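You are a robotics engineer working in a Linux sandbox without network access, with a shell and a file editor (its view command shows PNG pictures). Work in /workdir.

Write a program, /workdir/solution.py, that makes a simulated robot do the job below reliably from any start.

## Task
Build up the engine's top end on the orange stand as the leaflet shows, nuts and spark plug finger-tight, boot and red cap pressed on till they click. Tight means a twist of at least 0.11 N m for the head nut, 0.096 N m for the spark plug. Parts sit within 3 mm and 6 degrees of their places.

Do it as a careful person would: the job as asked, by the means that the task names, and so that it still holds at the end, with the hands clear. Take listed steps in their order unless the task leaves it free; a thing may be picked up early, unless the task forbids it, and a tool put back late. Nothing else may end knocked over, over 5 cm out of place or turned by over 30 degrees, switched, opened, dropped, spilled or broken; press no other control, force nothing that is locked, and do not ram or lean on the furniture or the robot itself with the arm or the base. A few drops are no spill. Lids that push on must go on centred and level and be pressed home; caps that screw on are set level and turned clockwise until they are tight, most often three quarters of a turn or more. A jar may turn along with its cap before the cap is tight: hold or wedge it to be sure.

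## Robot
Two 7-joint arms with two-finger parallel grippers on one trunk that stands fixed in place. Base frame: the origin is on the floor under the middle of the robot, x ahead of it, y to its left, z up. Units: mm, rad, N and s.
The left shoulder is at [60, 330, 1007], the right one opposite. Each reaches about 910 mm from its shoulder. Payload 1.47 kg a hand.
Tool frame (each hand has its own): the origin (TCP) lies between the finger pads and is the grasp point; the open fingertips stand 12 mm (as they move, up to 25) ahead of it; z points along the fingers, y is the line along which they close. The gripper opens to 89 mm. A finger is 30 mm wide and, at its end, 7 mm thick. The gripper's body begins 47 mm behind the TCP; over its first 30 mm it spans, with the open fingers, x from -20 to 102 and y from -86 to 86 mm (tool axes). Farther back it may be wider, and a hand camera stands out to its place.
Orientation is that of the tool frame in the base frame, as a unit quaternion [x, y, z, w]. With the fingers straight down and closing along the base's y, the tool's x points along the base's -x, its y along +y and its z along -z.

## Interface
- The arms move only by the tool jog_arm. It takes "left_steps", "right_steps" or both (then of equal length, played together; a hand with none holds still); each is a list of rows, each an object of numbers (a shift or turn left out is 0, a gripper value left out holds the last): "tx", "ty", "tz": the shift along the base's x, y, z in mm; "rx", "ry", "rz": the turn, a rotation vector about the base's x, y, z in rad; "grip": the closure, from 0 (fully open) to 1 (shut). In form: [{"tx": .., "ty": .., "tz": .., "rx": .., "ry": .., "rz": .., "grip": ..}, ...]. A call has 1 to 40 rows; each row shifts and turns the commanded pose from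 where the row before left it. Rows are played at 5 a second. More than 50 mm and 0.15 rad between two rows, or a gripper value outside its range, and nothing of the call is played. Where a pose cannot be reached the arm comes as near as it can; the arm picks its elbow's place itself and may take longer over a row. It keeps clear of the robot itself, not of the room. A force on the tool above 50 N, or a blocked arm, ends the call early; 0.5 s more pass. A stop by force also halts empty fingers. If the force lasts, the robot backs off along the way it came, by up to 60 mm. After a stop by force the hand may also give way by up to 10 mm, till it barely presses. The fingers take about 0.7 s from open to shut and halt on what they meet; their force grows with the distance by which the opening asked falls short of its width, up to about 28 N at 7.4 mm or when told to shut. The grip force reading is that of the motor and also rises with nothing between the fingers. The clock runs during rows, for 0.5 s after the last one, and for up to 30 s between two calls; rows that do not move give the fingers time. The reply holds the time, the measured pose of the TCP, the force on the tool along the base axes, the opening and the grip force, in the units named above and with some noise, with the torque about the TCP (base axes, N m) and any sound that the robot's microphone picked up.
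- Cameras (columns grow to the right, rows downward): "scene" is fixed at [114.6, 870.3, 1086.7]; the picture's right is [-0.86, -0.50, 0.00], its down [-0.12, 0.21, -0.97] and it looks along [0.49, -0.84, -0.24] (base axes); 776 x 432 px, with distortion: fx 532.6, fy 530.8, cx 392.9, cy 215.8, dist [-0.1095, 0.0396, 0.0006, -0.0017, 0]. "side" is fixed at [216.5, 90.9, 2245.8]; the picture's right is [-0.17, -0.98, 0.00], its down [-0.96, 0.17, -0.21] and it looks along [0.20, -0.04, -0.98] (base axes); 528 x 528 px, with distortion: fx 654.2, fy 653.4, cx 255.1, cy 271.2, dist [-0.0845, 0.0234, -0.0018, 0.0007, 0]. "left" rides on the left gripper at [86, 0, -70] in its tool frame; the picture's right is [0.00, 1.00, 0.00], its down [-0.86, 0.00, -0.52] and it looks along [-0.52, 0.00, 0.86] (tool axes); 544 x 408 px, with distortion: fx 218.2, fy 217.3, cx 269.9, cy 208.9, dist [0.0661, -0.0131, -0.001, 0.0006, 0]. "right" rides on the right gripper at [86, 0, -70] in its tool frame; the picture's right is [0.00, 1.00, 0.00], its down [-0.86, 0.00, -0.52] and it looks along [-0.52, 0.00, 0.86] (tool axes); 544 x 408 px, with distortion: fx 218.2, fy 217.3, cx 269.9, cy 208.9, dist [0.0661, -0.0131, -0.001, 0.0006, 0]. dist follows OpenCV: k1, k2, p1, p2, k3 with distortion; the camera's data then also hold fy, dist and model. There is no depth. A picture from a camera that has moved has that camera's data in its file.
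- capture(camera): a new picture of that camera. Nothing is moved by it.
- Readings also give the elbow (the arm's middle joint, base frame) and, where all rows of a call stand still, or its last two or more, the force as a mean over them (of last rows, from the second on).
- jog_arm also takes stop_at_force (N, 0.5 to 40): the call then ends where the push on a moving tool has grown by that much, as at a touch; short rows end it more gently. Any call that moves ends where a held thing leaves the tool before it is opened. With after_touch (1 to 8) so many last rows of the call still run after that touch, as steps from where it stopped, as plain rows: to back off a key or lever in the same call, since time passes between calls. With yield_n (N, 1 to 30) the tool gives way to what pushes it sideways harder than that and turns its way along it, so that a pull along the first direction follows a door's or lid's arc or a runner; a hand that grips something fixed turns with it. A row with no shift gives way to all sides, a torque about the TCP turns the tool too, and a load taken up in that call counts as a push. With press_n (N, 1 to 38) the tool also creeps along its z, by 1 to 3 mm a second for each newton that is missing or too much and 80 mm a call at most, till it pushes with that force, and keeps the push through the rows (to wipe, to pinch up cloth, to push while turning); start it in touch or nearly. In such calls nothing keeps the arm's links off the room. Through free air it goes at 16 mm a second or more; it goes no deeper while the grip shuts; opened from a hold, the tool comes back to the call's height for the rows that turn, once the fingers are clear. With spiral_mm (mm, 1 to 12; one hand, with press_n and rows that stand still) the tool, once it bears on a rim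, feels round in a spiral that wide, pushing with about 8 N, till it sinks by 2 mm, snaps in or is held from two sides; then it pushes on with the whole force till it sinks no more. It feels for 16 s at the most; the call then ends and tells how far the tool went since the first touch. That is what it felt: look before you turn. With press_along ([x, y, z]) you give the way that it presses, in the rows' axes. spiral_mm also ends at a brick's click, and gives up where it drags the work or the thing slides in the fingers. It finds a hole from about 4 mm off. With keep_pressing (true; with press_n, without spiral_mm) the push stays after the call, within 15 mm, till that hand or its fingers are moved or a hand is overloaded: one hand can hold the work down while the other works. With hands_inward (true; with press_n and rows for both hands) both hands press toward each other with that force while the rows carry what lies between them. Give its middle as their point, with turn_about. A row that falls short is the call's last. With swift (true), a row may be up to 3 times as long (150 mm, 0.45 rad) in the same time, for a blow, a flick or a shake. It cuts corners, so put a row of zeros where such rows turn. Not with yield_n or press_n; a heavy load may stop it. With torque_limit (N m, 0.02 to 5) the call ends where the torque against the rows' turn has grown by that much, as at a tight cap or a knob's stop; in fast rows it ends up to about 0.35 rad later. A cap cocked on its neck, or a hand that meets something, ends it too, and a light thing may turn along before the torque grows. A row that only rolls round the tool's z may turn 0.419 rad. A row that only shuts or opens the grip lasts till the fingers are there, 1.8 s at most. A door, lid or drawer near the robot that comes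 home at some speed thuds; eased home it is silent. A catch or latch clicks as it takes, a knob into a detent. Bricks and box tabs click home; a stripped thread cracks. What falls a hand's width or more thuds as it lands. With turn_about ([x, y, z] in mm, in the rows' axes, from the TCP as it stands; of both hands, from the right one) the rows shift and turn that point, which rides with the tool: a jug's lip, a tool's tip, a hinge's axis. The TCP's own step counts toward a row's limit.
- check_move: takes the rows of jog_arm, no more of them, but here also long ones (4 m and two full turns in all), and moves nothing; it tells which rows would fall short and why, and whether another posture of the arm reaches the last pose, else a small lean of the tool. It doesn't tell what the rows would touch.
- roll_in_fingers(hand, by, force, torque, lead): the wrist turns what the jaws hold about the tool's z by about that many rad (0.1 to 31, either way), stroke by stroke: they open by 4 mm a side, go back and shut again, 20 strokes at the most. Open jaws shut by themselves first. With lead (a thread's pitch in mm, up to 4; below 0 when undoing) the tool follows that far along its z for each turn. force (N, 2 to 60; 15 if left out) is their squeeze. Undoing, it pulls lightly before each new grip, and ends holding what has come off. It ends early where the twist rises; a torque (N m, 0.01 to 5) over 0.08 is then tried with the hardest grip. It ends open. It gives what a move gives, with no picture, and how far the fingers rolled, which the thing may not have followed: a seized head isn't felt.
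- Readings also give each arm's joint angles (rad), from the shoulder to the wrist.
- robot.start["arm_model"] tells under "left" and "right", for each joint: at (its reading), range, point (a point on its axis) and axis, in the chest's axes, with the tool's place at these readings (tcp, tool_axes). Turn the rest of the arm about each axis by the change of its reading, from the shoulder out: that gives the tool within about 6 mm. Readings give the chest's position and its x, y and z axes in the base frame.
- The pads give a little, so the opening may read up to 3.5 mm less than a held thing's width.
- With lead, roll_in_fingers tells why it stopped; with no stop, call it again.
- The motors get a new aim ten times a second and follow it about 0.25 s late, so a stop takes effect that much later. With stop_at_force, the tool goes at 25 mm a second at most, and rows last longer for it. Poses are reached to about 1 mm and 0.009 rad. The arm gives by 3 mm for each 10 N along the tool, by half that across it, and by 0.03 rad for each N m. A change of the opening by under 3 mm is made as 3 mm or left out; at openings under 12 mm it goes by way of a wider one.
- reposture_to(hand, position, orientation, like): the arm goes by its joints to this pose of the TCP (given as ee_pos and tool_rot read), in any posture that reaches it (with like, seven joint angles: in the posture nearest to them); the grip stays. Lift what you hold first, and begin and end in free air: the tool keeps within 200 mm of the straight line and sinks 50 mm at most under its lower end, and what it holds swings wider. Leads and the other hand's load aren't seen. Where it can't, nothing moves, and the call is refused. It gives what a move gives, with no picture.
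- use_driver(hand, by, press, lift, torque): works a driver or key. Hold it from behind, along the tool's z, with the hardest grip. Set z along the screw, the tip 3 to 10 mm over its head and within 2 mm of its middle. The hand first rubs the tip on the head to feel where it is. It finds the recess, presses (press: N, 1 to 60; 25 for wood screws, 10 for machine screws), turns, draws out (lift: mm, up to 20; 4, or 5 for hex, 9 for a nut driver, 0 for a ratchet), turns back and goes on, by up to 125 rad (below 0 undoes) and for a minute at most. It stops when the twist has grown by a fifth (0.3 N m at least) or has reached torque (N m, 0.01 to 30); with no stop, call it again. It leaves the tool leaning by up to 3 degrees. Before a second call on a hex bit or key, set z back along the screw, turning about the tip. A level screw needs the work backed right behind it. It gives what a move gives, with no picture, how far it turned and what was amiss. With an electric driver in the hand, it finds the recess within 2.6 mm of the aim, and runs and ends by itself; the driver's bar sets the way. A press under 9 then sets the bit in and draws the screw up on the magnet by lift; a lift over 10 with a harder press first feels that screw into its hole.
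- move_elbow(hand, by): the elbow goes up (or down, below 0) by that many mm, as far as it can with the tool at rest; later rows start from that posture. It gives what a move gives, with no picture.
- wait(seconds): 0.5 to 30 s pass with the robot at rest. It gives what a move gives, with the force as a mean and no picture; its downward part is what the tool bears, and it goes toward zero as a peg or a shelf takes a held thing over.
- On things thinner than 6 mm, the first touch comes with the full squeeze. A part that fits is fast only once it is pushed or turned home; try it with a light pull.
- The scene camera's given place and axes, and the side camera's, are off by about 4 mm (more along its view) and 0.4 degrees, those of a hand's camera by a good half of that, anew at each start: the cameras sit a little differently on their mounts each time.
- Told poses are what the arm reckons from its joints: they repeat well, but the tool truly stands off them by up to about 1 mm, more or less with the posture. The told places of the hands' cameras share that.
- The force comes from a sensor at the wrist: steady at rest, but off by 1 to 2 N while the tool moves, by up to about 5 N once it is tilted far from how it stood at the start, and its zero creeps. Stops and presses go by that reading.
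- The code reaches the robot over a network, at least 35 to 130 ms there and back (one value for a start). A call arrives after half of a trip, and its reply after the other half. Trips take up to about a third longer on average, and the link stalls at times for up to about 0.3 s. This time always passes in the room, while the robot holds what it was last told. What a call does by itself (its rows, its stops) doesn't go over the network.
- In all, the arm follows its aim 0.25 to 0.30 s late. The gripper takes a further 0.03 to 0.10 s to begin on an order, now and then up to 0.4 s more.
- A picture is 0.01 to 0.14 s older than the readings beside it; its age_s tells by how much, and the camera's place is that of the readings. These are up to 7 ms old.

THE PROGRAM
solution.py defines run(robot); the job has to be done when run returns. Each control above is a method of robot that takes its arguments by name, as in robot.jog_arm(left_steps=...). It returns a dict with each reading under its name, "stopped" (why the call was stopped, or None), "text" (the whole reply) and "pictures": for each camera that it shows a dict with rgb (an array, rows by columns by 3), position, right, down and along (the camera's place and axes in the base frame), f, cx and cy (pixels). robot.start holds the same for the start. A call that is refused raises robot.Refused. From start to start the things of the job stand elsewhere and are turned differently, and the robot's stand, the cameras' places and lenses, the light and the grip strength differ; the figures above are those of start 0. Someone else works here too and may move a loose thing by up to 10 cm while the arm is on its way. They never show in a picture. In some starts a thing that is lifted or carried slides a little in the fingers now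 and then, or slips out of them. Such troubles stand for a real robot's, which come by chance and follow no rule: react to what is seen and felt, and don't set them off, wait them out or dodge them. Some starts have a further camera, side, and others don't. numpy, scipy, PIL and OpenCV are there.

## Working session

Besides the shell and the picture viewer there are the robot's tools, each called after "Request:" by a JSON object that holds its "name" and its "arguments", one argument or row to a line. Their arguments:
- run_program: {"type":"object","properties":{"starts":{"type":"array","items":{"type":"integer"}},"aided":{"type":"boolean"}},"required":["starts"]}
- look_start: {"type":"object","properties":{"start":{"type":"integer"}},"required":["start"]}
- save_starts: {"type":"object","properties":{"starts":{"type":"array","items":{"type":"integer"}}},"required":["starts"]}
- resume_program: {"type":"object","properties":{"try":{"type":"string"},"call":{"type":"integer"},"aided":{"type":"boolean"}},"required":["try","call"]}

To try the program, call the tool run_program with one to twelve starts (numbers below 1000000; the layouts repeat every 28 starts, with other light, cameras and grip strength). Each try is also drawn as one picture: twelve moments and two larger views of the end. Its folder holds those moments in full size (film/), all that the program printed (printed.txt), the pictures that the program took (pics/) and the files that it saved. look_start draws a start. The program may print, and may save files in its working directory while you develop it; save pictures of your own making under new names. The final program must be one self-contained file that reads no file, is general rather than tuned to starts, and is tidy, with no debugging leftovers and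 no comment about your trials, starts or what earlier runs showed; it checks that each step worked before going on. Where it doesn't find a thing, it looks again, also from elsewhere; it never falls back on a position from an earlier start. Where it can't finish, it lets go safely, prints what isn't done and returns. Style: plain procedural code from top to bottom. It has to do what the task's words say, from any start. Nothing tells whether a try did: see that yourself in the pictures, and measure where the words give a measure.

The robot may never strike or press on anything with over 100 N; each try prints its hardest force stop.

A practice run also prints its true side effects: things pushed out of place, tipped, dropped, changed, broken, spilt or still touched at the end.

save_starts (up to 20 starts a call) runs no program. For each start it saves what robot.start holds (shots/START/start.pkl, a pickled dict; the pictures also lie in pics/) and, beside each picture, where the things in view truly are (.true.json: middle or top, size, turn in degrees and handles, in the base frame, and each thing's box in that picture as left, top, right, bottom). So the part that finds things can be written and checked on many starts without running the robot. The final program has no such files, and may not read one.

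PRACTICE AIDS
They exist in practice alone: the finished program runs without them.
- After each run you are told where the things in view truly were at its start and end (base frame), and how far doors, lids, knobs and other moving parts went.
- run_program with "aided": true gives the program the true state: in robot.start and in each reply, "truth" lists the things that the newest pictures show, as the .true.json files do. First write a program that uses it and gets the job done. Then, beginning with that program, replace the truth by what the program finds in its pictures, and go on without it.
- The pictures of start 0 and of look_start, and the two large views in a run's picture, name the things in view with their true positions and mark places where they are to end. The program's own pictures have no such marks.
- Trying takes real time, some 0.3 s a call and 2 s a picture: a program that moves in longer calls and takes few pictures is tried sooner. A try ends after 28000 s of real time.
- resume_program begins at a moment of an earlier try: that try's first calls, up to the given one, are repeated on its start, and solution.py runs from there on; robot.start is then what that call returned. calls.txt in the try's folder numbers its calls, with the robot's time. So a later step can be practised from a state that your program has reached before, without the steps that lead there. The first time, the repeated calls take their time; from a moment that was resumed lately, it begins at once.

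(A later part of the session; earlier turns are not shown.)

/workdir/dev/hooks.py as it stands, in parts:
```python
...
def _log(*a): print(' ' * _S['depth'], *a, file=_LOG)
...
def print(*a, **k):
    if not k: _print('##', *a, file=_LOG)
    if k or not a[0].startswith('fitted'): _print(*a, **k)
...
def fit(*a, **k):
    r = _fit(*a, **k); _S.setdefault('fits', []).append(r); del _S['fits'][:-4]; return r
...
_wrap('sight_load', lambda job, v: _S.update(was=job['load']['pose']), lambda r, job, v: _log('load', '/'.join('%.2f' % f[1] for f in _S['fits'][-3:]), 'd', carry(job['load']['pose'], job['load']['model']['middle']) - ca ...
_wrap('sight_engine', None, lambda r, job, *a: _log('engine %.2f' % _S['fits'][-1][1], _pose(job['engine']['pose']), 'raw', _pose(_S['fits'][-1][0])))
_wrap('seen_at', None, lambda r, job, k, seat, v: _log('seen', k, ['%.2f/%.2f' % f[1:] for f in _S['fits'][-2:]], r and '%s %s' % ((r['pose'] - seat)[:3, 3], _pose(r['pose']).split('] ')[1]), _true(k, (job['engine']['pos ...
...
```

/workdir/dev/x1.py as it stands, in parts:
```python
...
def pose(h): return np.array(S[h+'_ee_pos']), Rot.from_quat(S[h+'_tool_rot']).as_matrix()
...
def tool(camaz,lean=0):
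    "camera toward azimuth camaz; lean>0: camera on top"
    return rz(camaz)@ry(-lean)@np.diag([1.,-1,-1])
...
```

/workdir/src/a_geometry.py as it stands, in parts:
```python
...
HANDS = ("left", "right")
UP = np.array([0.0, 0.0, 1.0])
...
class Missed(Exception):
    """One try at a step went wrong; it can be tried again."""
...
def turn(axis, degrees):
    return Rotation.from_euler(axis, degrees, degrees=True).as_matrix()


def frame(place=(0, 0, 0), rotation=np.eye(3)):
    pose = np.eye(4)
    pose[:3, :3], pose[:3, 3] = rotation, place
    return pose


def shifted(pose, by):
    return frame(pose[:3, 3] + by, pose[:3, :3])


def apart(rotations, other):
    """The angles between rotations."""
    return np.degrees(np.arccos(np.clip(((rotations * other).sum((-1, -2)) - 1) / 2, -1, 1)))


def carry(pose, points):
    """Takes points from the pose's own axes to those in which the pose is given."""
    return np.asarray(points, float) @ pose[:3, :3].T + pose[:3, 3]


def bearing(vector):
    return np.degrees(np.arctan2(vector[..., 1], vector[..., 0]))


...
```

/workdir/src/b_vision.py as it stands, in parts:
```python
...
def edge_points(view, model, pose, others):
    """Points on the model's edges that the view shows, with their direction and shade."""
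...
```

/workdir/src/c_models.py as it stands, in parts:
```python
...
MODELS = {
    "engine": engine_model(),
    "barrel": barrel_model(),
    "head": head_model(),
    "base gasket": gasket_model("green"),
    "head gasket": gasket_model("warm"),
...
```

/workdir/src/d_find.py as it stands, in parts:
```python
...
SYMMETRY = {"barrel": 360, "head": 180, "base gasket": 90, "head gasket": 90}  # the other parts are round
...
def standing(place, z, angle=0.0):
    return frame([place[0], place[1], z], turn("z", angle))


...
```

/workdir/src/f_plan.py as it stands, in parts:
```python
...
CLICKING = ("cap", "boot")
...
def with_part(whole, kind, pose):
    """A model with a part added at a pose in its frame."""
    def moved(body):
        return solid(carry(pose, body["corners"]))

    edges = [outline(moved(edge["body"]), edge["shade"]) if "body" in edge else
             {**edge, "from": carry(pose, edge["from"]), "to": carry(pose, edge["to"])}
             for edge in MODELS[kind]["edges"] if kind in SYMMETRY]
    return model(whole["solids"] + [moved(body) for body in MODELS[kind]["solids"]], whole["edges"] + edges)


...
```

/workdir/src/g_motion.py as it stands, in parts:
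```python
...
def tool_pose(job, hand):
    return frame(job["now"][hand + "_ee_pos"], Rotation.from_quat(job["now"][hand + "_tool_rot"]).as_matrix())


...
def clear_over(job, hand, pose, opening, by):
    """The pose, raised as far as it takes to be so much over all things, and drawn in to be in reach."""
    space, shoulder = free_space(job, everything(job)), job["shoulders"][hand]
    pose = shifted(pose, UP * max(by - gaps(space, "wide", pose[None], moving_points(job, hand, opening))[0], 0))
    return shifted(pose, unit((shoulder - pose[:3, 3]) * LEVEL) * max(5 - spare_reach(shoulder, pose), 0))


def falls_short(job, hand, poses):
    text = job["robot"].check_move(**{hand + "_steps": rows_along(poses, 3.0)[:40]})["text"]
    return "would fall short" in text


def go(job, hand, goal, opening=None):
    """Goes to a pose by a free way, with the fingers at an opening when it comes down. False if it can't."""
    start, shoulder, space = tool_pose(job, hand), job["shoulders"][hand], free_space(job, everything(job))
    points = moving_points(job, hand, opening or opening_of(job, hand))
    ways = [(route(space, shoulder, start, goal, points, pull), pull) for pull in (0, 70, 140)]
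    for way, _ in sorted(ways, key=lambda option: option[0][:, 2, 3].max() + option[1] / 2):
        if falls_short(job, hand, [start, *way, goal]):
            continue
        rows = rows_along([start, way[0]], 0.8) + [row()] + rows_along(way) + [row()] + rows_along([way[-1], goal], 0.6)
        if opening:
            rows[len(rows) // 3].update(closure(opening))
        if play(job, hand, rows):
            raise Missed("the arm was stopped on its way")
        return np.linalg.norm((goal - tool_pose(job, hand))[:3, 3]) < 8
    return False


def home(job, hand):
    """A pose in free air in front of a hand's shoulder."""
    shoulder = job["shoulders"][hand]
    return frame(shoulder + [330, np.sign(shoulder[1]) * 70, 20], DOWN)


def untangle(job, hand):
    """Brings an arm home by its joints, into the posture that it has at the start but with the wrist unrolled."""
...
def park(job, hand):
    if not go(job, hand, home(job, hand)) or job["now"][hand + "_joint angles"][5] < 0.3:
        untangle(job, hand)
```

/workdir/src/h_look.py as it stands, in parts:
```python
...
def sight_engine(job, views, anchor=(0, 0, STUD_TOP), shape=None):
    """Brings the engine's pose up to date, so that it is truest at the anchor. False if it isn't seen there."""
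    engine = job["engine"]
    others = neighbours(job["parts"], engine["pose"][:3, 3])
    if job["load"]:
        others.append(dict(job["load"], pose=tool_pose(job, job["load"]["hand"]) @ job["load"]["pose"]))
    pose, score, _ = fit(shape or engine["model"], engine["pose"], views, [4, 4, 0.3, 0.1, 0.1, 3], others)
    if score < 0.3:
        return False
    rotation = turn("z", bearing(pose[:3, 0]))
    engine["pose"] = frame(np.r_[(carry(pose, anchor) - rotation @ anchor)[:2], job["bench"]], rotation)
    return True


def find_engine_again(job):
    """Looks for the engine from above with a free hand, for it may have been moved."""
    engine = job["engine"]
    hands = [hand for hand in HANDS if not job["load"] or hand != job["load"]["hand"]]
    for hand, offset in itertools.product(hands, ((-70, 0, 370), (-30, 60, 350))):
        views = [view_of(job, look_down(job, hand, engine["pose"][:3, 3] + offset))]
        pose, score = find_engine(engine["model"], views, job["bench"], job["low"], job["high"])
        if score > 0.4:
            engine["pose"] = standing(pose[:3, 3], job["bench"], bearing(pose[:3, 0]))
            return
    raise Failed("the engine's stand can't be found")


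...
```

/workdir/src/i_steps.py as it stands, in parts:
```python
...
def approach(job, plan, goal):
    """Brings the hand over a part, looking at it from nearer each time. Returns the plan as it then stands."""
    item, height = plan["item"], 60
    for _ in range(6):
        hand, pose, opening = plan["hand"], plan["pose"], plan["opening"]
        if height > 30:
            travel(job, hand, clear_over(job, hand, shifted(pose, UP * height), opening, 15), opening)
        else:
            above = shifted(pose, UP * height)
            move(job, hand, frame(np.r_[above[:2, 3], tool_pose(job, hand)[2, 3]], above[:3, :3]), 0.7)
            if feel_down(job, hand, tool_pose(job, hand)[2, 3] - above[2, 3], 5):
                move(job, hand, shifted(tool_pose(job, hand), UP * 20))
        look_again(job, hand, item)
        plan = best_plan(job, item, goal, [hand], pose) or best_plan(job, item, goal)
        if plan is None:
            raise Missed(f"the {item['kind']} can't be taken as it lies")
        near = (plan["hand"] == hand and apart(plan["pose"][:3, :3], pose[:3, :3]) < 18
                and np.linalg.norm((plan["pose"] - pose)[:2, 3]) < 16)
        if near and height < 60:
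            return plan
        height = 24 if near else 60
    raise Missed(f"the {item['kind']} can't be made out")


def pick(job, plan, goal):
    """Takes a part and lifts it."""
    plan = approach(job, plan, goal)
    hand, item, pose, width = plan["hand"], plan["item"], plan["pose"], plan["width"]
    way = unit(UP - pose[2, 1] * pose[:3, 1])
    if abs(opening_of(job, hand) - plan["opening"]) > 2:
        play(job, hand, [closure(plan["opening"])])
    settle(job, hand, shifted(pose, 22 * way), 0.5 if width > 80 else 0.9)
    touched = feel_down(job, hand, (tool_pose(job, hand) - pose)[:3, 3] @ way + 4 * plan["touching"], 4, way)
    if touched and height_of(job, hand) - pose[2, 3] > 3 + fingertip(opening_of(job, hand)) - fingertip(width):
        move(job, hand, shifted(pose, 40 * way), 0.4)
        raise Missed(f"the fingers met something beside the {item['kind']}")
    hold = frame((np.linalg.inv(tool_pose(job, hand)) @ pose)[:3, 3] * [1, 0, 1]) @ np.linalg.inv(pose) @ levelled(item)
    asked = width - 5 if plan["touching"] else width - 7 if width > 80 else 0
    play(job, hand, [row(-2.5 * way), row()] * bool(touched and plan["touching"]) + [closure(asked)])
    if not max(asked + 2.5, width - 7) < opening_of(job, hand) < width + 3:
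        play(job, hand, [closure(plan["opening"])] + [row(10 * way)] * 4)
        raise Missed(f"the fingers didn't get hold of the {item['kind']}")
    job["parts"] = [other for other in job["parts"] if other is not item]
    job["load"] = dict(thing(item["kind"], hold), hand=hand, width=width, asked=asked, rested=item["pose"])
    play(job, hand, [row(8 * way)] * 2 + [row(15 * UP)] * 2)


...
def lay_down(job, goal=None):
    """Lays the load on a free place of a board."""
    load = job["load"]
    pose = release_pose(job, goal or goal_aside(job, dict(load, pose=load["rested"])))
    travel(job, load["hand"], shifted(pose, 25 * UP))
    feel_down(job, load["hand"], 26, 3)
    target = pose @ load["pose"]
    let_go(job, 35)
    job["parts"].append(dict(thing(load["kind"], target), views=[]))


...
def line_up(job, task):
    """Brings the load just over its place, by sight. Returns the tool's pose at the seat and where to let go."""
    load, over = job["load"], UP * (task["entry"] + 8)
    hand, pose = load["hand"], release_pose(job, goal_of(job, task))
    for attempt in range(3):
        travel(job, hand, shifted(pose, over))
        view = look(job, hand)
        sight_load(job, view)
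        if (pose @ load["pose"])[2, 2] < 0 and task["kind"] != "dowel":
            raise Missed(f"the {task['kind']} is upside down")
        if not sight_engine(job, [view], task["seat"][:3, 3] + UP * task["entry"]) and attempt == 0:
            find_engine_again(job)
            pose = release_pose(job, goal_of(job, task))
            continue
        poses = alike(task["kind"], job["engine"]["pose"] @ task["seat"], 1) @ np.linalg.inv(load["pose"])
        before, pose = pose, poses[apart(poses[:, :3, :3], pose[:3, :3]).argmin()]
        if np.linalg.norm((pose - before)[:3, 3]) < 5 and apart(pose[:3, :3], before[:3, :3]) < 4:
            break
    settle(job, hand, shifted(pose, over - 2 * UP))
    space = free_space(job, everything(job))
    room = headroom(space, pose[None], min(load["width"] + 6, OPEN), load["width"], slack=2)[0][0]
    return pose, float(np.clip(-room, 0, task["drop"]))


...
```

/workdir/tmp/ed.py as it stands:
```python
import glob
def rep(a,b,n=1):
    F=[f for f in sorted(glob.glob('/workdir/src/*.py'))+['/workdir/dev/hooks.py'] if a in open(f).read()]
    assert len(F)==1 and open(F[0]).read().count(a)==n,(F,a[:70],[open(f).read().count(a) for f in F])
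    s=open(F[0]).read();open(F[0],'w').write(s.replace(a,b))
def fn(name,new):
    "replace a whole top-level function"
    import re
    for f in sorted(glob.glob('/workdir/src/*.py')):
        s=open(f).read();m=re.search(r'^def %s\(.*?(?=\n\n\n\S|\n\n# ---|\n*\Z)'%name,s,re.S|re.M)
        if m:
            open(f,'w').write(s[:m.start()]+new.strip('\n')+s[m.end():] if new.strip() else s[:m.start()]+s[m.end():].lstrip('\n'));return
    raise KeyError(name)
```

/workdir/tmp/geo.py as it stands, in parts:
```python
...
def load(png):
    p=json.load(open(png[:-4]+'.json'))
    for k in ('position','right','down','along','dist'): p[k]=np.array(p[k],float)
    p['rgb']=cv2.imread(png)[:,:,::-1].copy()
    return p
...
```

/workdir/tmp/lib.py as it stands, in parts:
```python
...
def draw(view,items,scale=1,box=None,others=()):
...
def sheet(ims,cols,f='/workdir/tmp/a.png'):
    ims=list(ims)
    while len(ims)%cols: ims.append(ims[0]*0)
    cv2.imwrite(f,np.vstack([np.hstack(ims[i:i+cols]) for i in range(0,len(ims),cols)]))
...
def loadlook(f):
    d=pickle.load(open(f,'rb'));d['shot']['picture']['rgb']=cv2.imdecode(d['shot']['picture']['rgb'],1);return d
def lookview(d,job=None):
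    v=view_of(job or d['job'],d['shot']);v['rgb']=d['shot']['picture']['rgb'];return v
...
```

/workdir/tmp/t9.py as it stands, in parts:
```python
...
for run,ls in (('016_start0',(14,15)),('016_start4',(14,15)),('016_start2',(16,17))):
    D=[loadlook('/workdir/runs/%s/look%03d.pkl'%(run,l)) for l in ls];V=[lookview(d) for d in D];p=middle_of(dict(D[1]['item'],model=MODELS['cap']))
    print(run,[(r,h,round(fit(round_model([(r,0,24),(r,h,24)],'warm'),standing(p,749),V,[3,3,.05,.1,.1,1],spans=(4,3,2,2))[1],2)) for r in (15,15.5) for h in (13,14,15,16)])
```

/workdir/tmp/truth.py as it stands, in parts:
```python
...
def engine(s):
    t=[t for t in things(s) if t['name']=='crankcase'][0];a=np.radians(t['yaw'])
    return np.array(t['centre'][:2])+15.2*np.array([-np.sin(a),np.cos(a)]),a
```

```bash
cd /workdir; tmp/lg 022_start47 "STEP 2"; echo ======; tmp/lg 022_start34 "STEP 1"
```

```text
 STEP 2 plug t 161.8 real 270
#24 again plug 0.67 [563.8 419.8 757.4] az85.6 tilt90.0 d [0.4 -0.8 -0.2]
#25 again plug 0.66 [563.3 419.2 757.1] az85.7 tilt86.6 d [-0.5 -0.5 -0.4]
#26 load 0.46/0.36/0.34 d [0.4 0.3 0.3] a0.1 [679.8 138.8 940.6]
 engine 0.50 [678.1 139.6 740.5] az-78.4 tilt0.0 raw [678.1 139.6 740.4] az-78.4 tilt0.0
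 lower to 923.5 drop 0.5
 .185 l j4 [660.3 145.6 922.5] ln87 tw-1 F [-2.7, -1.1, 5.8] Mz 0.24 op 18.4 
 lowered True
 SCREW_DOWN
 stroke [5.1 0.]
 stroke [5.1 0.]
 stroke [5.1 0.]
 stroke [5.1 0.]
 stroke [5.1 0.]
 stroke [5.1 0.]
 stroke [5.1 0.]
 .262 l j13 [677.5 139.3 929.] ln0 tw89 F [0.2, 0.9, 0.3] Mz -0.01 op 16.1 @4: the torque grew by the amount asked
 stroke [1.1 30.]
## fitted: plug
 STEP 3 boot t 266.1 real 476
#28 again boot 0.86 [532. 228.2 755.3] az-62.1 tilt109.3 d [0.4 -0.9 -0.5]
#29 again boot 0.70 [532.3 229. 755.4] az-62.3 tilt109.1 d [0.3 0.9 0.1]
#30 load 0.44/0.47/0.06 d [-2.9 -0. -0.6] a9.1 [678.3 139.6 979.5]
#31 load 0.44/0.45/0.28 d [-0. 0. -0.] a0.0 [675.3 138.4 980.9]
 lower to 950.2
 .296 r j9 [660.9 126.1 974.7] ln93 tw5 F [-0.6, -3.7, 3.8] Mz 0.3 op 19.6 @5: FORCE
 .297 r j6 [661.4 126.2 973.3] ln93 tw5 F [-0.5, -3.9, 4.5] Mz 0.35 op 19.6 @3: FORCE
 .301 r j3 [661.5 125.5 944.7] ln101 tw5 F [-3.0, -5.2, 6.2] Mz 0.32 op 19.6 went [0.5, -0.8, -28.4] | heard: snap | @3: SANK
 lowered True
#32 seen boot ['0.93/0.68', '0.53/0.75'] [-0.1 1.3 1.2] az-0.1 tilt2.2
## fitted: boot
 UNTANGLE
======
 STEP 1 head t 99.9 real 171
#16 again head 0.61 [595.6 -99.2 762.] az-153.5 tilt0.0 d [0.4 -0.5 0.2] T[595. -99. 762.] y27 t0
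#17 again head 0.57 [595.6 -99. 762.] az-153.6 tilt0.2 d [-0.1 0.2 0.] T[595. -99. 762.] y27 t0
 .116 l j14 [611.1 106.7 963.8] ln0 tw23 F [0.1, 0.3, 0.0] Mz 0.0 op 0.0 heard: thud | @12: the held thing left the tool
## the head slipped out of the fingers; trying again
 search {'head': 1}
## stopped: no head can be found
## not done: head, plug, boot
```

View /workdir/runs/022_start34/film.png

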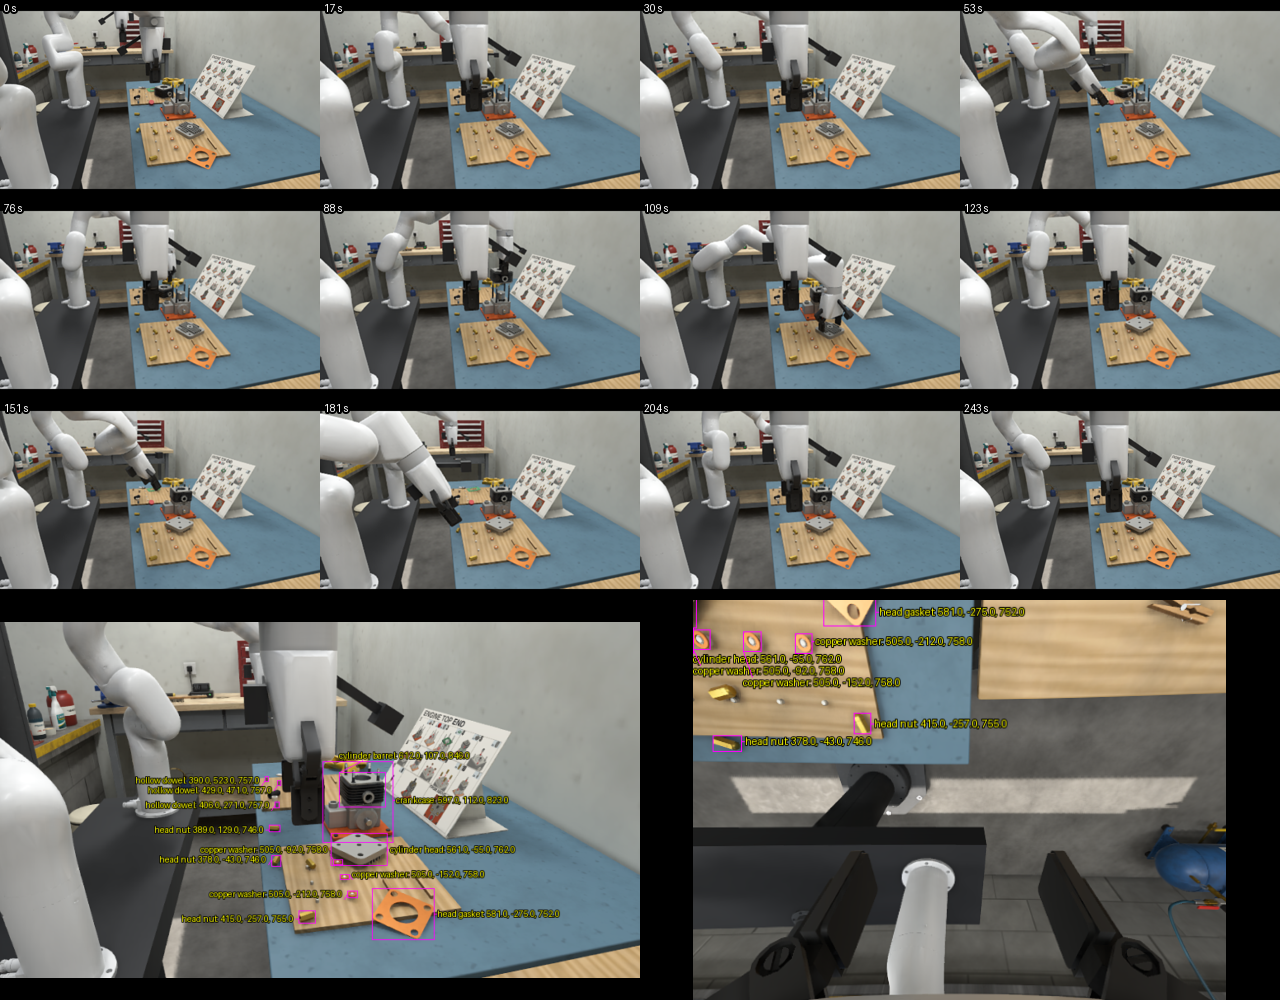

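```bash
cd /workdir; for d in runs/*/; do if [ -f $d/log.txt ]; then n=$(grep -c "left the tool" $d/log.txt); s=$(grep -c "^## fitted" $d/log.txt); [ "$s" -gt 0 -o "$n" -gt 0 ] && echo "$d left:$n fitted:$s $(grep -h slipped $d/log.txt | sed 's/## the //; s/ slipped.*//' | tr '\n' ',')"; fi; done; grep -l "left the tool" runs/*/printed.txt runs/*/calls.txt 2>/dev/null | head -30; sed -n '/STEP 1 head/,/search/p' runs/022_start34/log.txt | cut -c1-200
```

```text
runs/007_start0/ left:1 fitted:0 
runs/008_start28/ left:1 fitted:0 
runs/008_start56/ left:1 fitted:0 
runs/016_start0/ left:0 fitted:2 
runs/016_start2/ left:0 fitted:5 
runs/016_start4/ left:0 fitted:5 
runs/016_start6/ left:0 fitted:5 
runs/017_start0/ left:0 fitted:12 
runs/017_start2/ left:0 fitted:12 
runs/017_start4/ left:0 fitted:17 
runs/017_start8/ left:2 fitted:11 dowel,washer,
runs/021_start13/ left:1 fitted:0 ## washer the washer,
runs/021_start22/ left:1 fitted:0 ## washer the washer,
runs/021_start24/ left:1 fitted:0 ## washer the washer,
runs/022_start29/ left:0 fitted:4 
runs/022_start34/ left:1 fitted:1 head,
runs/022_start41/ left:0 fitted:4 
runs/022_start47/ left:0 fitted:4 
 STEP 1 head t 99.9 real 171
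  plan head left c0.2 [595.2 -98.6 780.3] op89 w78
  .104 l j13 [595.4 -98.5 839.6] ln0 tw-25 F [-0.1, 0.0, -0.1] Mz 0.0 op 88.9 J [-0.4  1.2 -0.3] 
   look 16 ['look_again']
  again head 0.61 [595.6 -99.2 762. ] az-153.5 tilt0.0 d [ 0.4 -0.5  0.2] T[595. -99. 762.] y27 t0
  plan head left c0.0 [595.6 -99.2 780.5] op89 w78
  .105 l j1 [595.4 -99.  839.6] ln0 tw-25 F [0.1, 0.0, 0.0] Mz 0.0 op 88.9 J [-0.4  1.2 -0.3] 
  .107 l j9 [595.6 -98.6 804.6] ln0 tw-25 F [-0.2, 0.1, -0.1] Mz 0.0 op 88.9 J [-0.4  1.2 -0.2] 
   look 17 ['look_again']
  again head 0.57 [595.6 -99.  762. ] az-153.6 tilt0.2 d [-0.1  0.2  0. ] T[595. -99. 762.] y27 t0
  plan head left c0.0 [595.6 -99.  780.5] op89 w78
  .109 l j7 [595.6 -98.5 780.9] ln0 tw-25 F [0.0, -0.3, 0.0] Mz 0.0 op 88.9 J [-0.4  1.1 -0.2] 
  .111 l j1 [595.1 -98.7 781.1] ln0 tw-25 F [0.5, 0.0, -0.2] Mz 0.09 op 78.8 J [-0.4  1.1 -0.2] 
  .112 l j4 [595.2 -99.  827.4] ln0 tw-25 F [-0.1, 0.0, -3.8] Mz 0.0 op 78.8 J [-0.4  1.2 -0.3] 
  .116 l j14 [611.1 106.7 963.8] ln0 tw23 F [0.1, 0.3, 0.0] Mz 0.0 op 0.0 J [-0.2  1.2  0.5] heard: thud | stopped in row 12 (left hand): the held thing left the tool
## the head slipped out of the fingers; trying again
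  search {'head': 1}
```

```bash
cd /workdir; sed -n '/STEP 3 boot/,/STEP 4/p' runs/022_start29/log.txt | grep -E "^ *\.[0-9]|UNTA|LAY|lower" | cut -c1-135 | sed -n '12,60p'; grep -h "ln8[0-9]\|ln9[0-9]" runs/022_start4[17]/log.txt runs/017_start4/log.txt | grep -o "^ *\.[0-9]* . \|tw[-0-9]*\|J \[[^]]*\]" | paste - - - | awk 'NR%4==0' | head -30
```

```text
    .330 l j4 [785.4 120.8 816.5] ln13 tw-88 F [0.1, 0.1, 0.1] Mz 0.0 op 13.6 J [ 0.4  1.  -1.7] 
    LAY_DOWN
     .333 l j14 [609.4 402.9 805.6] ln31 tw-41 F [-0.3, 0.3, 0.1] Mz 0.0 op 13.6 J [ 1.4  0.1 -2. ] 
     .336 l j7 [609.7 402.8 780. ] ln31 tw-41 F [0.3, 0.5, 0.7] Mz 0.0 op 13.6 J [ 1.6  0.1 -2.1] stopped in row 7 (left hand): FORCE
     .338 l j6 [609.2 403.2 818.6] ln31 tw-41 F [0.1, 0.0, 0.1] Mz 0.02 op 26.9 J [ 1.3  0.1 -1.9] 
  .340 l j8 [612.5 408.9 835.4] ln0 tw-38 F [0.3, 0.3, 0.2] Mz -0.01 op 33.6 J [ 0.5  0.9 -1. ] 
  .342 l j1 [610.7 408.3 835.4] ln0 tw-38 F [0.1, 0.0, -0.6] Mz 0.01 op 33.6 J [ 0.5  0.9 -1. ] 
  .344 l j10 [610.7 408.5 799.9] ln0 tw-38 F [-0.1, 0.2, 0.1] Mz -0.01 op 33.6 J [ 0.5  0.9 -1. ] 
  .347 l j7 [610.5 408.3 775. ] ln0 tw-38 F [-0.1, 0.3, 0.1] Mz 0.0 op 33.6 J [ 0.6  0.8 -1. ] 
  .348 l j1 [610.7 408.3 775. ] ln0 tw-38 F [0.1, 0.2, 0.0] Mz 0.0 op 13.6 J [ 0.6  0.8 -1. ] 
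  .350 l j4 [610.9 408.1 821.3] ln0 tw-38 F [0.3, 0.1, -0.3] Mz 0.0 op 13.6 J [ 0.5  0.9 -1. ] 
  .355 l j16 [625.4  55.7 985.6] ln90 tw7 F [-0.2, -0.2, 0.7] Mz 0.12 op 13.6 J [ 3.1  0.6 -1. ] 
  .360 l j16 [ 390.3  399.9 1026.8] ln0 tw-12 F [-0.1, 0.2, -0.3] Mz -0.01 op 13.1 J [ 0.8  1.7 -1. ] 
  .364 r j15 [ 534.8   39.1 1005. ] ln31 tw-19 F [0.2, 0.6, 0.8] Mz -0.04 op 88.8 J [-0.4  0.6  0.6] 
  .369 r j15 [ 389.6 -399.9 1027.7] ln0 tw12 F [-0.1, 0.7, 0.8] Mz 0.01 op 88.8 J [-0.3  1.3  0. ] 
  .373 l j16 [626.   53.2 986. ] ln89 tw7 F [-0.1, -0.1, 0.7] Mz 0.1 op 13.1 J [ 3.1  0.7 -1. ] 
  .374 l j1 [627.1  55.6 984. ] ln88 tw6 F [-0.1, -0.1, 0.8] Mz 0.11 op 17.6 J [ 3.1  0.7 -1. ] 
  .375 l j1 [627.1  55.5 984.1] ln88 tw6 F [0.1, -0.2, 0.8] Mz 0.1 op 19.2 J [ 3.1  0.7 -1. ] 
  .376 l j1 [625.9  54.8 982.7] ln88 tw6 F [-0.1, -0.2, 0.7] Mz 0.13 op 19.5 J [ 3.1  0.7 -1. ] 
  .377 l j1 [627.1  54.2 984.1] ln89 tw6 F [0.0, -0.2, 0.8] Mz 0.12 op 19.5 J [ 3.1  0.7 -1. ] 
  lower to 948.2
   .378 l j9 [626.8  53.1 977.4] ln88 tw6 F [-0.1, 0.0, 0.8] Mz 0.09 op 19.5 J [ 3.1  0.7 -1. ] left hand out of reach, approached as f
   .391 l j3 [626.9  52.  969.6] ln88 tw7 F [0.0, 0.1, 0.5] Mz 0.08 op 19.5 J [ 3.1  0.6 -1. ] left hand out of reach, approached as fa
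   .404 l j3 [625.9  51.6 968.7] ln88 tw7 F [0.2, -0.1, 0.5] Mz 0.1 op 19.5 J [ 3.1  0.6 -1. ] left hand out of reach, approached as fa
  lowered False
  .405 l j2 [626.8  53.1 984.2] ln88 tw6 F [-0.1, -0.1, 0.6] Mz 0.11 op 19.5 J [ 3.1  0.7 -1.1] 
  .407 l j5 [626.1  53.7 984.8] ln88 tw6 F [-0.1, -0.1, 0.8] Mz 0.11 op 19.5 J [ 3.1  0.7 -1. ] 
  .408 l j1 [627.1  55.5 983.1] ln88 tw6 F [-0.1, 0.0, 0.8] Mz 0.09 op 19.5 J [ 3.1  0.7 -1.1] 
  .409 l j1 [626.1  54.5 983.4] ln88 tw6 F [0.0, -0.2, 0.7] Mz 0.1 op 19.5 J [ 3.1  0.7 -1.1] 
  .410 l j1 [627.1  55.5 983.4] ln88 tw6 F [0.2, 0.1, 0.7] Mz 0.07 op 19.5 J [ 3.1  0.7 -1.1] 
  .411 l j1 [626.5  54.8 983.4] ln88 tw6 F [-0.2, 0.1, 0.6] Mz 0.09 op 19.5 J [ 3.1  0.7 -1.1] 
  lower to 948.2
   .412 l j9 [625.7  52.9 969.2] ln88 tw6 F [0.0, -0.1, 0.9] Mz 0.11 op 19.5 J [ 3.1  0.7 -1. ] left hand out of reach, approached as f
   .425 l j3 [625.8  52.6 961.8] ln87 tw6 F [0.1, 0.1, 0.7] Mz 0.09 op 19.5 J [ 3.1  0.6 -1. ] left hand out of reach, approached as fa
   .438 l j3 [626.1  52.7 960.1] ln87 tw6 F [0.6, 2.6, 0.9] Mz 0.09 op 19.5 J [ 3.1  0.6 -1. ] left hand out of reach, approached as fa
  lowered False
  .439 l j2 [625.8  52.5 984.5] ln87 tw6 F [0.1, -0.2, 0.8] Mz 0.12 op 19.5 J [ 3.   0.7 -1.1] 
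  .441 l j5 [626.6  55.1 985.6] ln88 tw6 F [-0.1, -0.1, 0.8] Mz 0.1 op 19.5 J [ 3.1  0.7 -1.1] 
  .442 l j1 [626.5  53.3 982.9] ln88 tw6 F [0.0, -0.1, 0.8] Mz 0.1 op 19.5 J [ 3.1  0.7 -1.1] 
  .443 l j1 [626.3  54.9 982.9] ln88 tw6 F [-0.1, -0.1, 0.9] Mz 0.1 op 19.5 J [ 3.1  0.7 -1.1] 
  .444 l j1 [626.6  53.5 983.1] ln88 tw5 F [0.0, -0.1, 1.0] Mz 0.09 op 19.5 J [ 3.1  0.7 -1.1] 
  .445 l j1 [625.9  54.4 983. ] ln88 tw6 F [-0.3, -0.1, 0.8] Mz 0.12 op 19.5 J [ 3.1  0.7 -1.1] 
  lower to 948.1
   .447 l j9 [626.3  53.3 965.8] ln87 tw6 F [-0.1, 0.0, 0.7] Mz 0.1 op 19.5 J [ 3.1  0.7 -1. ] left hand out of reach, approached as fa
   .459 l j3 [626.   52.8 957.6] ln87 tw6 F [0.0, 0.3, 0.9] Mz 0.07 op 19.5 J [ 3.1  0.7 -1. ] left hand out of reach, approached as fa
   .472 l j3 [626.1  52.5 957.5] ln87 tw6 F [0.8, 2.6, 1.0] Mz 0.1 op 19.5 J [ 3.1  0.6 -1. ] left hand out of reach, approached as far
  lowered False
  .473 l j3 [625.7  52.6 984.1] ln87 tw6 F [-0.2, 0.2, 0.8] Mz 0.08 op 19.5 J [ 3.   0.7 -1.1] 
  LAY_DOWN
  .232 r 	tw15	J [ 2.7  0.9 -3. ]
  .337 l 	tw1	J [ 0.  -1.3 -0.5]
  .340 l 	tw1	J [ 0.  -1.3 -0.4]
J [ 0.  -1.3 -0.4]	  .180 l 	tw-1
J [-0.1 -1.3 -0.9]	  .183 l 	tw-1
J [ 0.  -1.1  1. ]	  .292 r 	tw5
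J [ 0.  -1.1  1. ]	   .296 r 	tw5
J [-1.5  1.1  2.7]	  .546 l 	tw54
J [ 2.1  1.2 -2.6]	  .643 r 	tw40
J [ 2.1  1.2 -2.6]	   .647 r 	tw40
J [ 3.   1.1 -3.1]	  .770 r 	tw5
J [ 1.9  1.7 -2.5]	  .924 l 	tw-58
J [ 1.9  1.8 -2.6]	  .929 l 	tw-57
J [-1.4  1.6 -0.7]	  .1094 l 	tw-109
J [-1.4  1.6 -0.7]	  .1099 l 	tw-109
```

```bash
cd /workdir/tmp; cat v.py; sed -n 1,80p lib.py
```

```text
from lib import *
# v.py RUN [half=30] looks... : close-ups (raw / overlay) of what each look was for
def focus(d):
    job=d['job'];why=d['why'][-1];hand=d['shot']['hand'];tool=d['shot']['own'][0]['pose']
    if why=='look_again': it=d['item'];return dict(it,model=MODELS[it['kind']]),[]
    if job['load']: return dict(job['load'],pose=tool@job['load']['pose']),[]
    t=job['to do'][0];return thing(t['kind'],job['engine']['pose']@t['seat']),[job['engine']]
if __name__=='__main__':
    run='/workdir/runs/'+sys.argv[1];A=[];B=[];half=30
    for a in sys.argv[2:]:
        if a[0]=='h': half=int(a[1:]);continue
        if '_' in a: run='/workdir/runs/'+a;continue
        d=loadlook(run+'/look%03d.pkl'%int(a));v=lookview(d);it,oth=focus(d)
        b=closeup(v,it,half,240,oth);r=int(half*218/np.linalg.norm(middle_of(it)-v['eye'][:3,3]))
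        A.append(cv2.resize(draw(v,[],240/(2*r+1),(pixels(v,middle_of(it)[None])[0],r)),(240,240)));cv2.putText(A[-1],a,(3,14),0,.5,(0,255,255));B.append(b)
    n=min(len(A),6);ims=[]
    for i in range(0,len(A),n):
        pad=[A[0]*0]*(n-len(A[i:i+n]));ims+=A[i:i+n]+pad+B[i:i+n]+pad
    sheet(ims,n)
import sys,glob,json,pickle,time
sys.path.insert(0,'/workdir/tmp')
for _f in sorted(glob.glob('/workdir/src/[a-z]_*.py')): exec(compile(open(_f).read(),_f,'exec'))
import geo,truth as TR
np.set_printoptions(precision=2,suppress=True,linewidth=200)
def toolpose(st,h): return frame(st[h+'_ee_pos'],Rotation.from_quat(st[h+'_tool_rot']).as_matrix())
def survey_views(s,pat='runs/012_start%d/pics/0*%s.png'):
    st=geo.start(s);V=[]
    for h in HANDS:
        P=[geo.load(f) for f in sorted(glob.glob('/workdir/'+pat%(s,h)))]
        told=np.linalg.inv(toolpose(st,h))@told_eye(st['pictures'][h])
        m=true_mount(P,told,88.8);cast=np.median([colour_cast(p['rgb']) for p in P[1:]],0)
        for p in P[1:]:
            tool=told_eye(p)@np.linalg.inv(told)
            v=make_view(p,tool@m,cast,[thing('hand',tool,model(finger_solids(88.8)))]);v['rgb']=p['rgb'];v['fix']=np.linalg.inv(told)@m;V.append(v)
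    return V
def draw(view,items,scale=1,box=None,others=()):
    im=view['rgb'][:,:,::-1];o=np.zeros(2)
    if box is not None:
        c,r=box;im=cv2.getRectSubPix(np.ascontiguousarray(im),(2*r+1,2*r+1),(float(c[0]),float(c[1])));o=np.array(c)-r
    im=cv2.resize(im,None,fx=scale,fy=scale,interpolation=cv2.INTER_CUBIC);im=(255*(im/255.)**.8).astype(np.uint8)
    for it in items:
        if not it['model']['edges']: 
            for b in it['model']['solids']: cv2.polylines(im,[cv2.convexHull(((pixels(view,carry(it['pose'],b['corners']))-o+.5)*scale-.5).round().astype(np.int32))],True,(255,255,0),1)
            continue
        p=edge_points(view,it['model'],it['pose'],others)[0]
        for u in (pixels(view,carry(it['pose'],p))-o+.5)*scale-.5: cv2.circle(im,tuple(u.round().astype(int).tolist()),1 if scale>2.5 else 0,(255,0,255),-1)
    return im
def closeup(view,it,half,out=260,others=()):
    m=middle_of(it);r=int(half*218/np.linalg.norm(m-view['eye'][:3,3]))
    im=draw(view,[it],out/(2*r+1),(pixels(view,m[None])[0],r),others);return cv2.resize(im,(out,out))
def sheet(ims,cols,f='/workdir/tmp/a.png'):
    ims=list(ims)
    while len(ims)%cols: ims.append(ims[0]*0)
    cv2.imwrite(f,np.vstack([np.hstack(ims[i:i+cols]) for i in range(0,len(ims),cols)]))
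NAMES={'barrel':'cylinder barrel','head':'cylinder head','base gasket':'base gasket','head gasket':'head gasket','nut':'head nut','washer':'copper washer','dowel':'hollow dowel','plug':'spark plug','boot':'plug boot','cap':'filler cap'}
def views_from(s,files):
    st=geo.start(s%28 if s<28 else s%28);M={};V=[]
    for h in HANDS:
        P=[geo.load(f) for f in sorted(glob.glob('/workdir/runs/012_start%d/pics/0*%s.png'%(s,h)))]
        told=np.linalg.inv(toolpose(st,h))@told_eye(st['pictures'][h]);M[h]=told,true_mount(P,told,88.8),np.median([colour_cast(p['rgb']) for p in P[1:]],0)
    for f in files:
        p=geo.load(f);told,m,cast=M['left' if 'left' in f.split('/')[-1] else 'right'];tool=told_eye(p)@np.linalg.inv(told)
        v=make_view(p,tool@m,cast,[thing('hand',tool,model(finger_solids(88.8)))]);v['rgb']=p['rgb'];v['f']=f;V.append(v)
    return V
def loadlook(f):
    d=pickle.load(open(f,'rb'));d['shot']['picture']['rgb']=cv2.imdecode(d['shot']['picture']['rgb'],1);return d
def lookview(d,job=None):
    v=view_of(job or d['job'],d['shot']);v['rgb']=d['shot']['picture']['rgb'];return v
def relink(job):
    job["floor"]=free_space(job,job["boards"])["bare"]
    for k in job['parts']: k['model']=MODELS[k['kind']];k['views']=[]
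    return job
def worldof(s):
    f=[f for f in sorted(glob.glob('/workdir/runs/0*_start*/world.pkl')) if int(f.split('start')[1].split('/')[0])%28==s][-1]
    return relink(pickle.load(open(f,'rb'))),f[:-9]
def compare(s,job):
    T=TR.things(s);e,a=TR.engine(s);p=job['engine']['pose'];L=['%d E%s a%.1f'%(s,(p[:3,3]-np.r_[e,740]).round(1),wrapped(bearing(p[:3,0])-np.degrees(a)))]
    for it in job['parts']:
        k=it['kind'];m=middle_of(it)+(it['pose'][:3,0]*6 if k=='barrel' else 0);c=[t for t in T if t['name']==NAMES.get(k,k)];t=min(c,key=lambda t:np.linalg.norm(t['centre']-m)) if c else None
        tilt=np.degrees(np.arccos(it['pose'][2,2]));x=''
        if t and np.linalg.norm(m-t['centre'])<15:
            d=m-t['centre'];da=wrapped(bearing(it['pose'][:3,2])-t['yaw']+90) if k=='nut' else wrapped(bearing(it['pose'][:3,0])-t['yaw'])
            da={'barrel':da,'nut':da,'head':wrapped(2*da)/2}.get(k,wrapped(4*da)/4 if 'gask' in k else 0)
            if np.abs(d).max()>2.5: x+=' d%s'%d.round()
            if abs(tilt-t['tilt'])>6: x+=' t%d/%d'%(tilt,t['tilt'])
            if abs(da)>5: x+=' a%d'%da
        elif k in('dowel','washer','barrel','head','base gasket','head gasket'): x+=' FALSE%s'%m.round()
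        elif k in('plug','boot','nut') and abs(tilt-90)>12: x+=' t%d'%tilt
        if x or it['score']<.4: L.append('%s %d%s'%(k,100*it['score'],x))
    L+=['%s%s'%(c['kind'],(c['model']['corners'].min(0)[:2]-e).round()) for c in job['clutter'] if c['kind']=='leaflet']+['boards %d'%len(job['boards'])]+['LACK '+k for k in WANTED if lacking(job,k)]
    print(' | '.join(L))
```

```bash
cd /workdir/tmp; cat > w1.py <<'EOF'
from lib import *
ims=[]
for r,n in (('022_start29',36),('022_start29',43),('022_start41',40),('022_start41',36)):
    d=loadlook('/workdir/runs/%s/look%03d.pkl'%(r,n));v=lookview(d);job=d['job'];tool=d['shot']['own'][0]['pose']
    ld=dict(job['load'],pose=tool@job['load']['pose'])
    print(fit(job['engine']['model'],job['engine']['pose'],[v],[4,4,.3,.1,.1,3],[ld])[1:], len(edge_points(v,job['engine']['model'],job['engine']['pose'],[ld])[0]))
    ims.append(draw(v,[job['engine'],ld],1,None,[]))
sheet(ims,2)
EOF
OMP_NUM_THREADS=1 python w1.py
```

```text
(0.0, 0.0) 4
(np.float64(0.5361336529432977), 0.019289340101522844) 19
(np.float64(0.3483540438522644), 0.02476780185758514) 25
(np.float64(0.4519494518525537), 0.0971540726202159) 99
```

View /workdir/tmp/a.png

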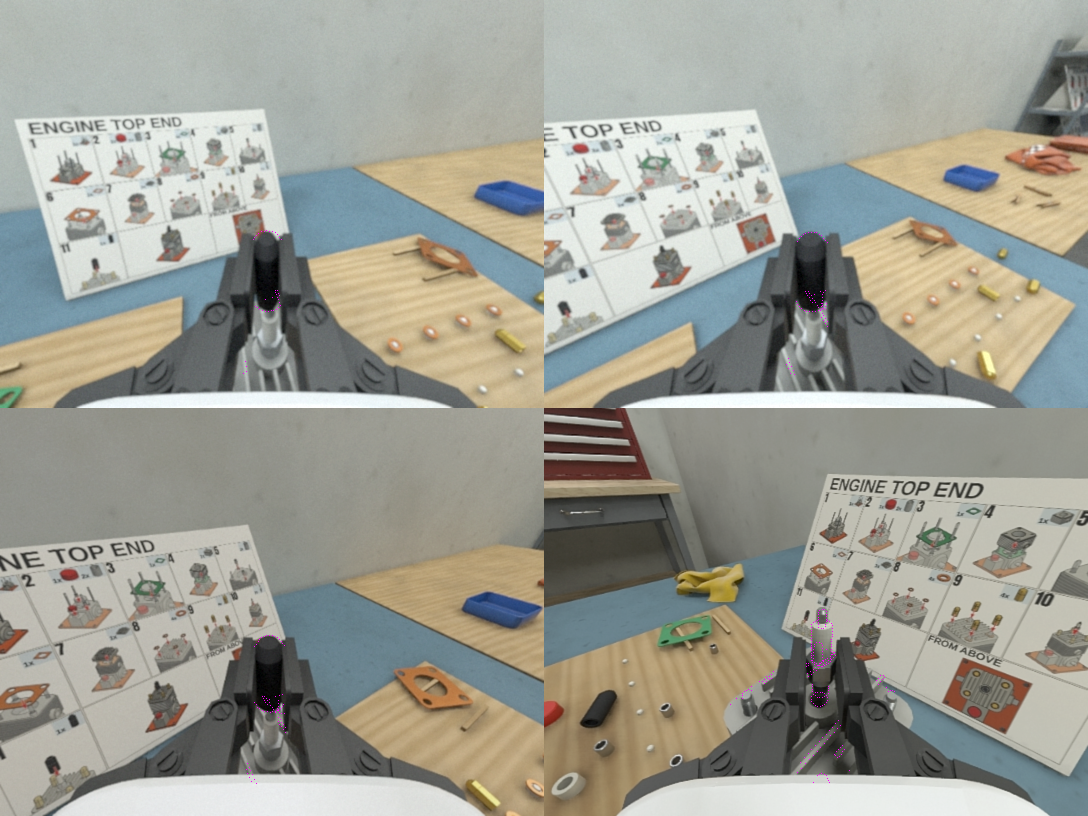

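```bash
cd /workdir/tmp; cat > e10.py <<'EOF'
from ed import *
rep('''for edge in MODELS[kind]["edges"] if kind in SYMMETRY]''','''for edge in MODELS[kind]["edges"] if kind in SYMMETRY or kind == "plug"]''')
rep('''def go(job, hand, goal, opening=None):
    """Goes to a pose by a free way, with the fingers at an opening when it comes down. False if it can't."""''',
'''def go(job, hand, goal, opening=None, onward=()):
    """Goes to a pose by a free way, with the fingers at an opening when it comes down.

    False if it can't, or if it couldn't go on from there to the onward poses.
    """''')
rep('''falls_short(job, hand, [start, *way, goal])''','''falls_short(job, hand, [start, *way, goal, *onward])''')
fn('travel','''
def travel(job, hand, goal, opening=None, onward=()):
    """Goes to a pose, after the other hand has gone out of the way."""
    other = HANDS[hand == HANDS[0]]
    if np.linalg.norm((home(job, other) - tool_pose(job, other))[:3, 3]) > 40:
        park(job, other)
    if not go(job, hand, goal, opening, onward):
        untangle(job, hand)
        if not go(job, hand, goal, opening, onward):
            job["banned"][hand].append(goal)
            raise Missed("a pose is out of the arm's reach")
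''')
rep('''travel(job, hand, clear_over(job, hand, shifted(pose, UP * height), opening, 15), opening)''','''travel(job, hand, clear_over(job, hand, shifted(pose, UP * height), opening, 15), opening, [pose])''')
rep('''        travel(job, hand, shifted(pose, over))
''','''        travel(job, hand, shifted(pose, over), onward=[pose])
''')
rep('''    travel(job, load["hand"], shifted(pose, 25 * UP))''','''    travel(job, load["hand"], shifted(pose, 25 * UP), onward=[pose])''')
rep('''if not max(asked + 2.5, width - 7) < opening_of''','''if not max(asked + 2.5, width - (11 if item["kind"] in CLICKING else 7)) < opening_of''')
EOF
python e10.py; OMP_NUM_THREADS=1 python - <<'EOF'
from lib import *
for r,n in (('022_start29',36),('022_start29',43),('022_start41',40),('022_start47',30),('022_start47',31)):
    d=loadlook('/workdir/runs/%s/look%03d.pkl'%(r,n));v=lookview(d);job=d['job'];tool=d['shot']['own'][0]['pose']
    ld=dict(job['load'],pose=tool@job['load']['pose'])
    m=job['engine']['model'];m=dict(m,solids=m['solids'][:-5]);m=with_part(m,'plug',frame((0,0,136+14.7)))
    p,s,i=fit(m,job['engine']['pose'],[v],[4,4,.3,.1,.1,3],[ld]);print(s,i,(p-job['engine']['pose'])[:3,3],p[:3,3],bearing(p[:3,0]))
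EOF
```

```text
0.41065855310930577 0.03969754253308128 [-0.57 -0.1  -0.04] [640.32  50.42 740.11] -91.96910650241654
0.48466001071585546 0.05372290292177191 [-0.64 -0.14 -0.02] [640.98  48.3  740.13] -94.03351204274972
0.3656213038500849 0.06454720616570328 [-0.14 -0.7  -0.  ] [608.35  36.48 740.24] -87.79044826758467
0.4291622923134008 0.06655290102389079 [-1.55 -0.88 -0.04] [676.26 138.66 740.42] -78.32237174517306
0.4461899402737844 0.05097312326227989 [-0.38  0.01 -0.01] [674.66 138.61 740.44] -79.54913940375592
```

```bash
cd /workdir/tmp; cat > e11.py <<'EOF'
from ed import *
rep('''    pose, score, _ = fit(shape or engine["model"], engine["pose"], views, [4, 4, 0.3, 0.1, 0.1, 3], others)
    if score < 0.3:
        return False
    rotation = turn("z", bearing(pose[:3, 0]))
    engine["pose"] = frame(np.r_[(carry(pose, anchor) - rotation @ anchor)[:2], job["bench"]], rotation)
    return True''','''    pose, score, in_sight = fit(shape or engine["model"], engine["pose"], views, [4, 4, 0.3, 0.1, 0.1, 3], others)
    if score > 0.3 and (in_sight > 0.07 or np.linalg.norm((pose - engine["pose"])[:2, 3]) > 3):
        rotation = turn("z", bearing(pose[:3, 0]))
        engine["pose"] = frame(np.r_[(carry(pose, anchor) - rotation @ anchor)[:2], job["bench"]], rotation)
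    return score > 0.3''')
rep('''    """Brings the engine's pose up to date, so that it is truest at the anchor. False if it isn't seen there."""''',
'''    """Brings the engine's pose up to date, so that it is truest at the anchor. False if it isn't seen there.

    A view in which the hand hides nearly all of it only tells whether it is still there.
    """''')
rep('''        if score > 0.4:
            engine["pose"] = standing(pose[:3, 3], job["bench"], bearing(pose[:3, 0]))
            return''','''        if score > 0.4:
            if np.linalg.norm((pose - engine["pose"])[:2, 3]) > 3 or apart(pose[:3, :3], engine["pose"][:3, :3]) > 3:
                engine["pose"] = standing(pose[:3, 3], job["bench"], bearing(pose[:3, 0]))
            return''')
rep("_log('engine %.2f' % _S['fits'][-1][1],","_log('engine %.2f %.2f' % _S['fits'][-1][1:],")
EOF
python e11.py; OMP_NUM_THREADS=1 python - <<'EOF'
from lib import *
for f in sorted(glob.glob('/workdir/runs/017_start4/look*.pkl'))[40:]:
    d=loadlook(f)
    if d['why'][-1:]!=['line_up']: continue
    v=lookview(d);job=d['job'];tool=d['shot']['own'][0]['pose']
    ld=dict(job['load'],pose=tool@job['load']['pose'])
    p,s,i=fit(job['engine']['model'],job['engine']['pose'],[v],[4,4,.3,.1,.1,3],[ld]);print(f[-7:-4],ld['kind'],'%.2f %.3f'%(s,i),(p-job['engine']['pose'])[:3,3])
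EOF
```

```text
042 dowel 0.72 0.393 [-0.39  0.28  0.95]
046 dowel 0.57 0.213 [0.2  0.87 0.23]
050 head gasket 0.76 0.063 [ 0.26 -1.34  0.03]
054 head 0.34 0.087 [-0.52  0.57  0.02]
059 washer 0.74 0.214 [-0.43 -0.71 -0.62]
063 washer 0.69 0.170 [0.47 0.42 0.09]
069 washer 0.61 0.343 [-0.68  0.1  -0.04]
074 washer 0.68 0.176 [ 0.18 -0.35  0.08]
080 nut 0.71 0.146 [1.26 0.26 0.07]
085 nut 0.57 0.168 [-0.4   0.13  0.31]
092 nut 0.76 0.148 [ 0.19  0.31 -0.12]
109 nut 0.64 0.135 [-0.2   0.56  0.09]
125 plug 0.17 0.066 [-1.24 -0.1   0.19]
126 plug 0.80 0.293 [-0.29 -0.11 -0.16]
127 plug 0.17 0.067 [-1.37 -0.26  0.27]
```

```bash
cd /workdir/tmp; cat > w1.py <<'EOF'
from lib import *
ims=[]
for r,n in (('017_start4',125),('017_start4',109),('017_start4',54)):
    d=loadlook('/workdir/runs/%s/look%03d.pkl'%(r,n));v=lookview(d);job=d['job'];tool=d['shot']['own'][0]['pose']
    ld=dict(job['load'],pose=tool@job['load']['pose'])
    ims.append(cv2.resize(draw(v,[job['engine']],2,((272,280),120),[ld]),(440,440)))
sheet(ims,3)
EOF
OMP_NUM_THREADS=1 python w1.py
```

```text
(no output)
```

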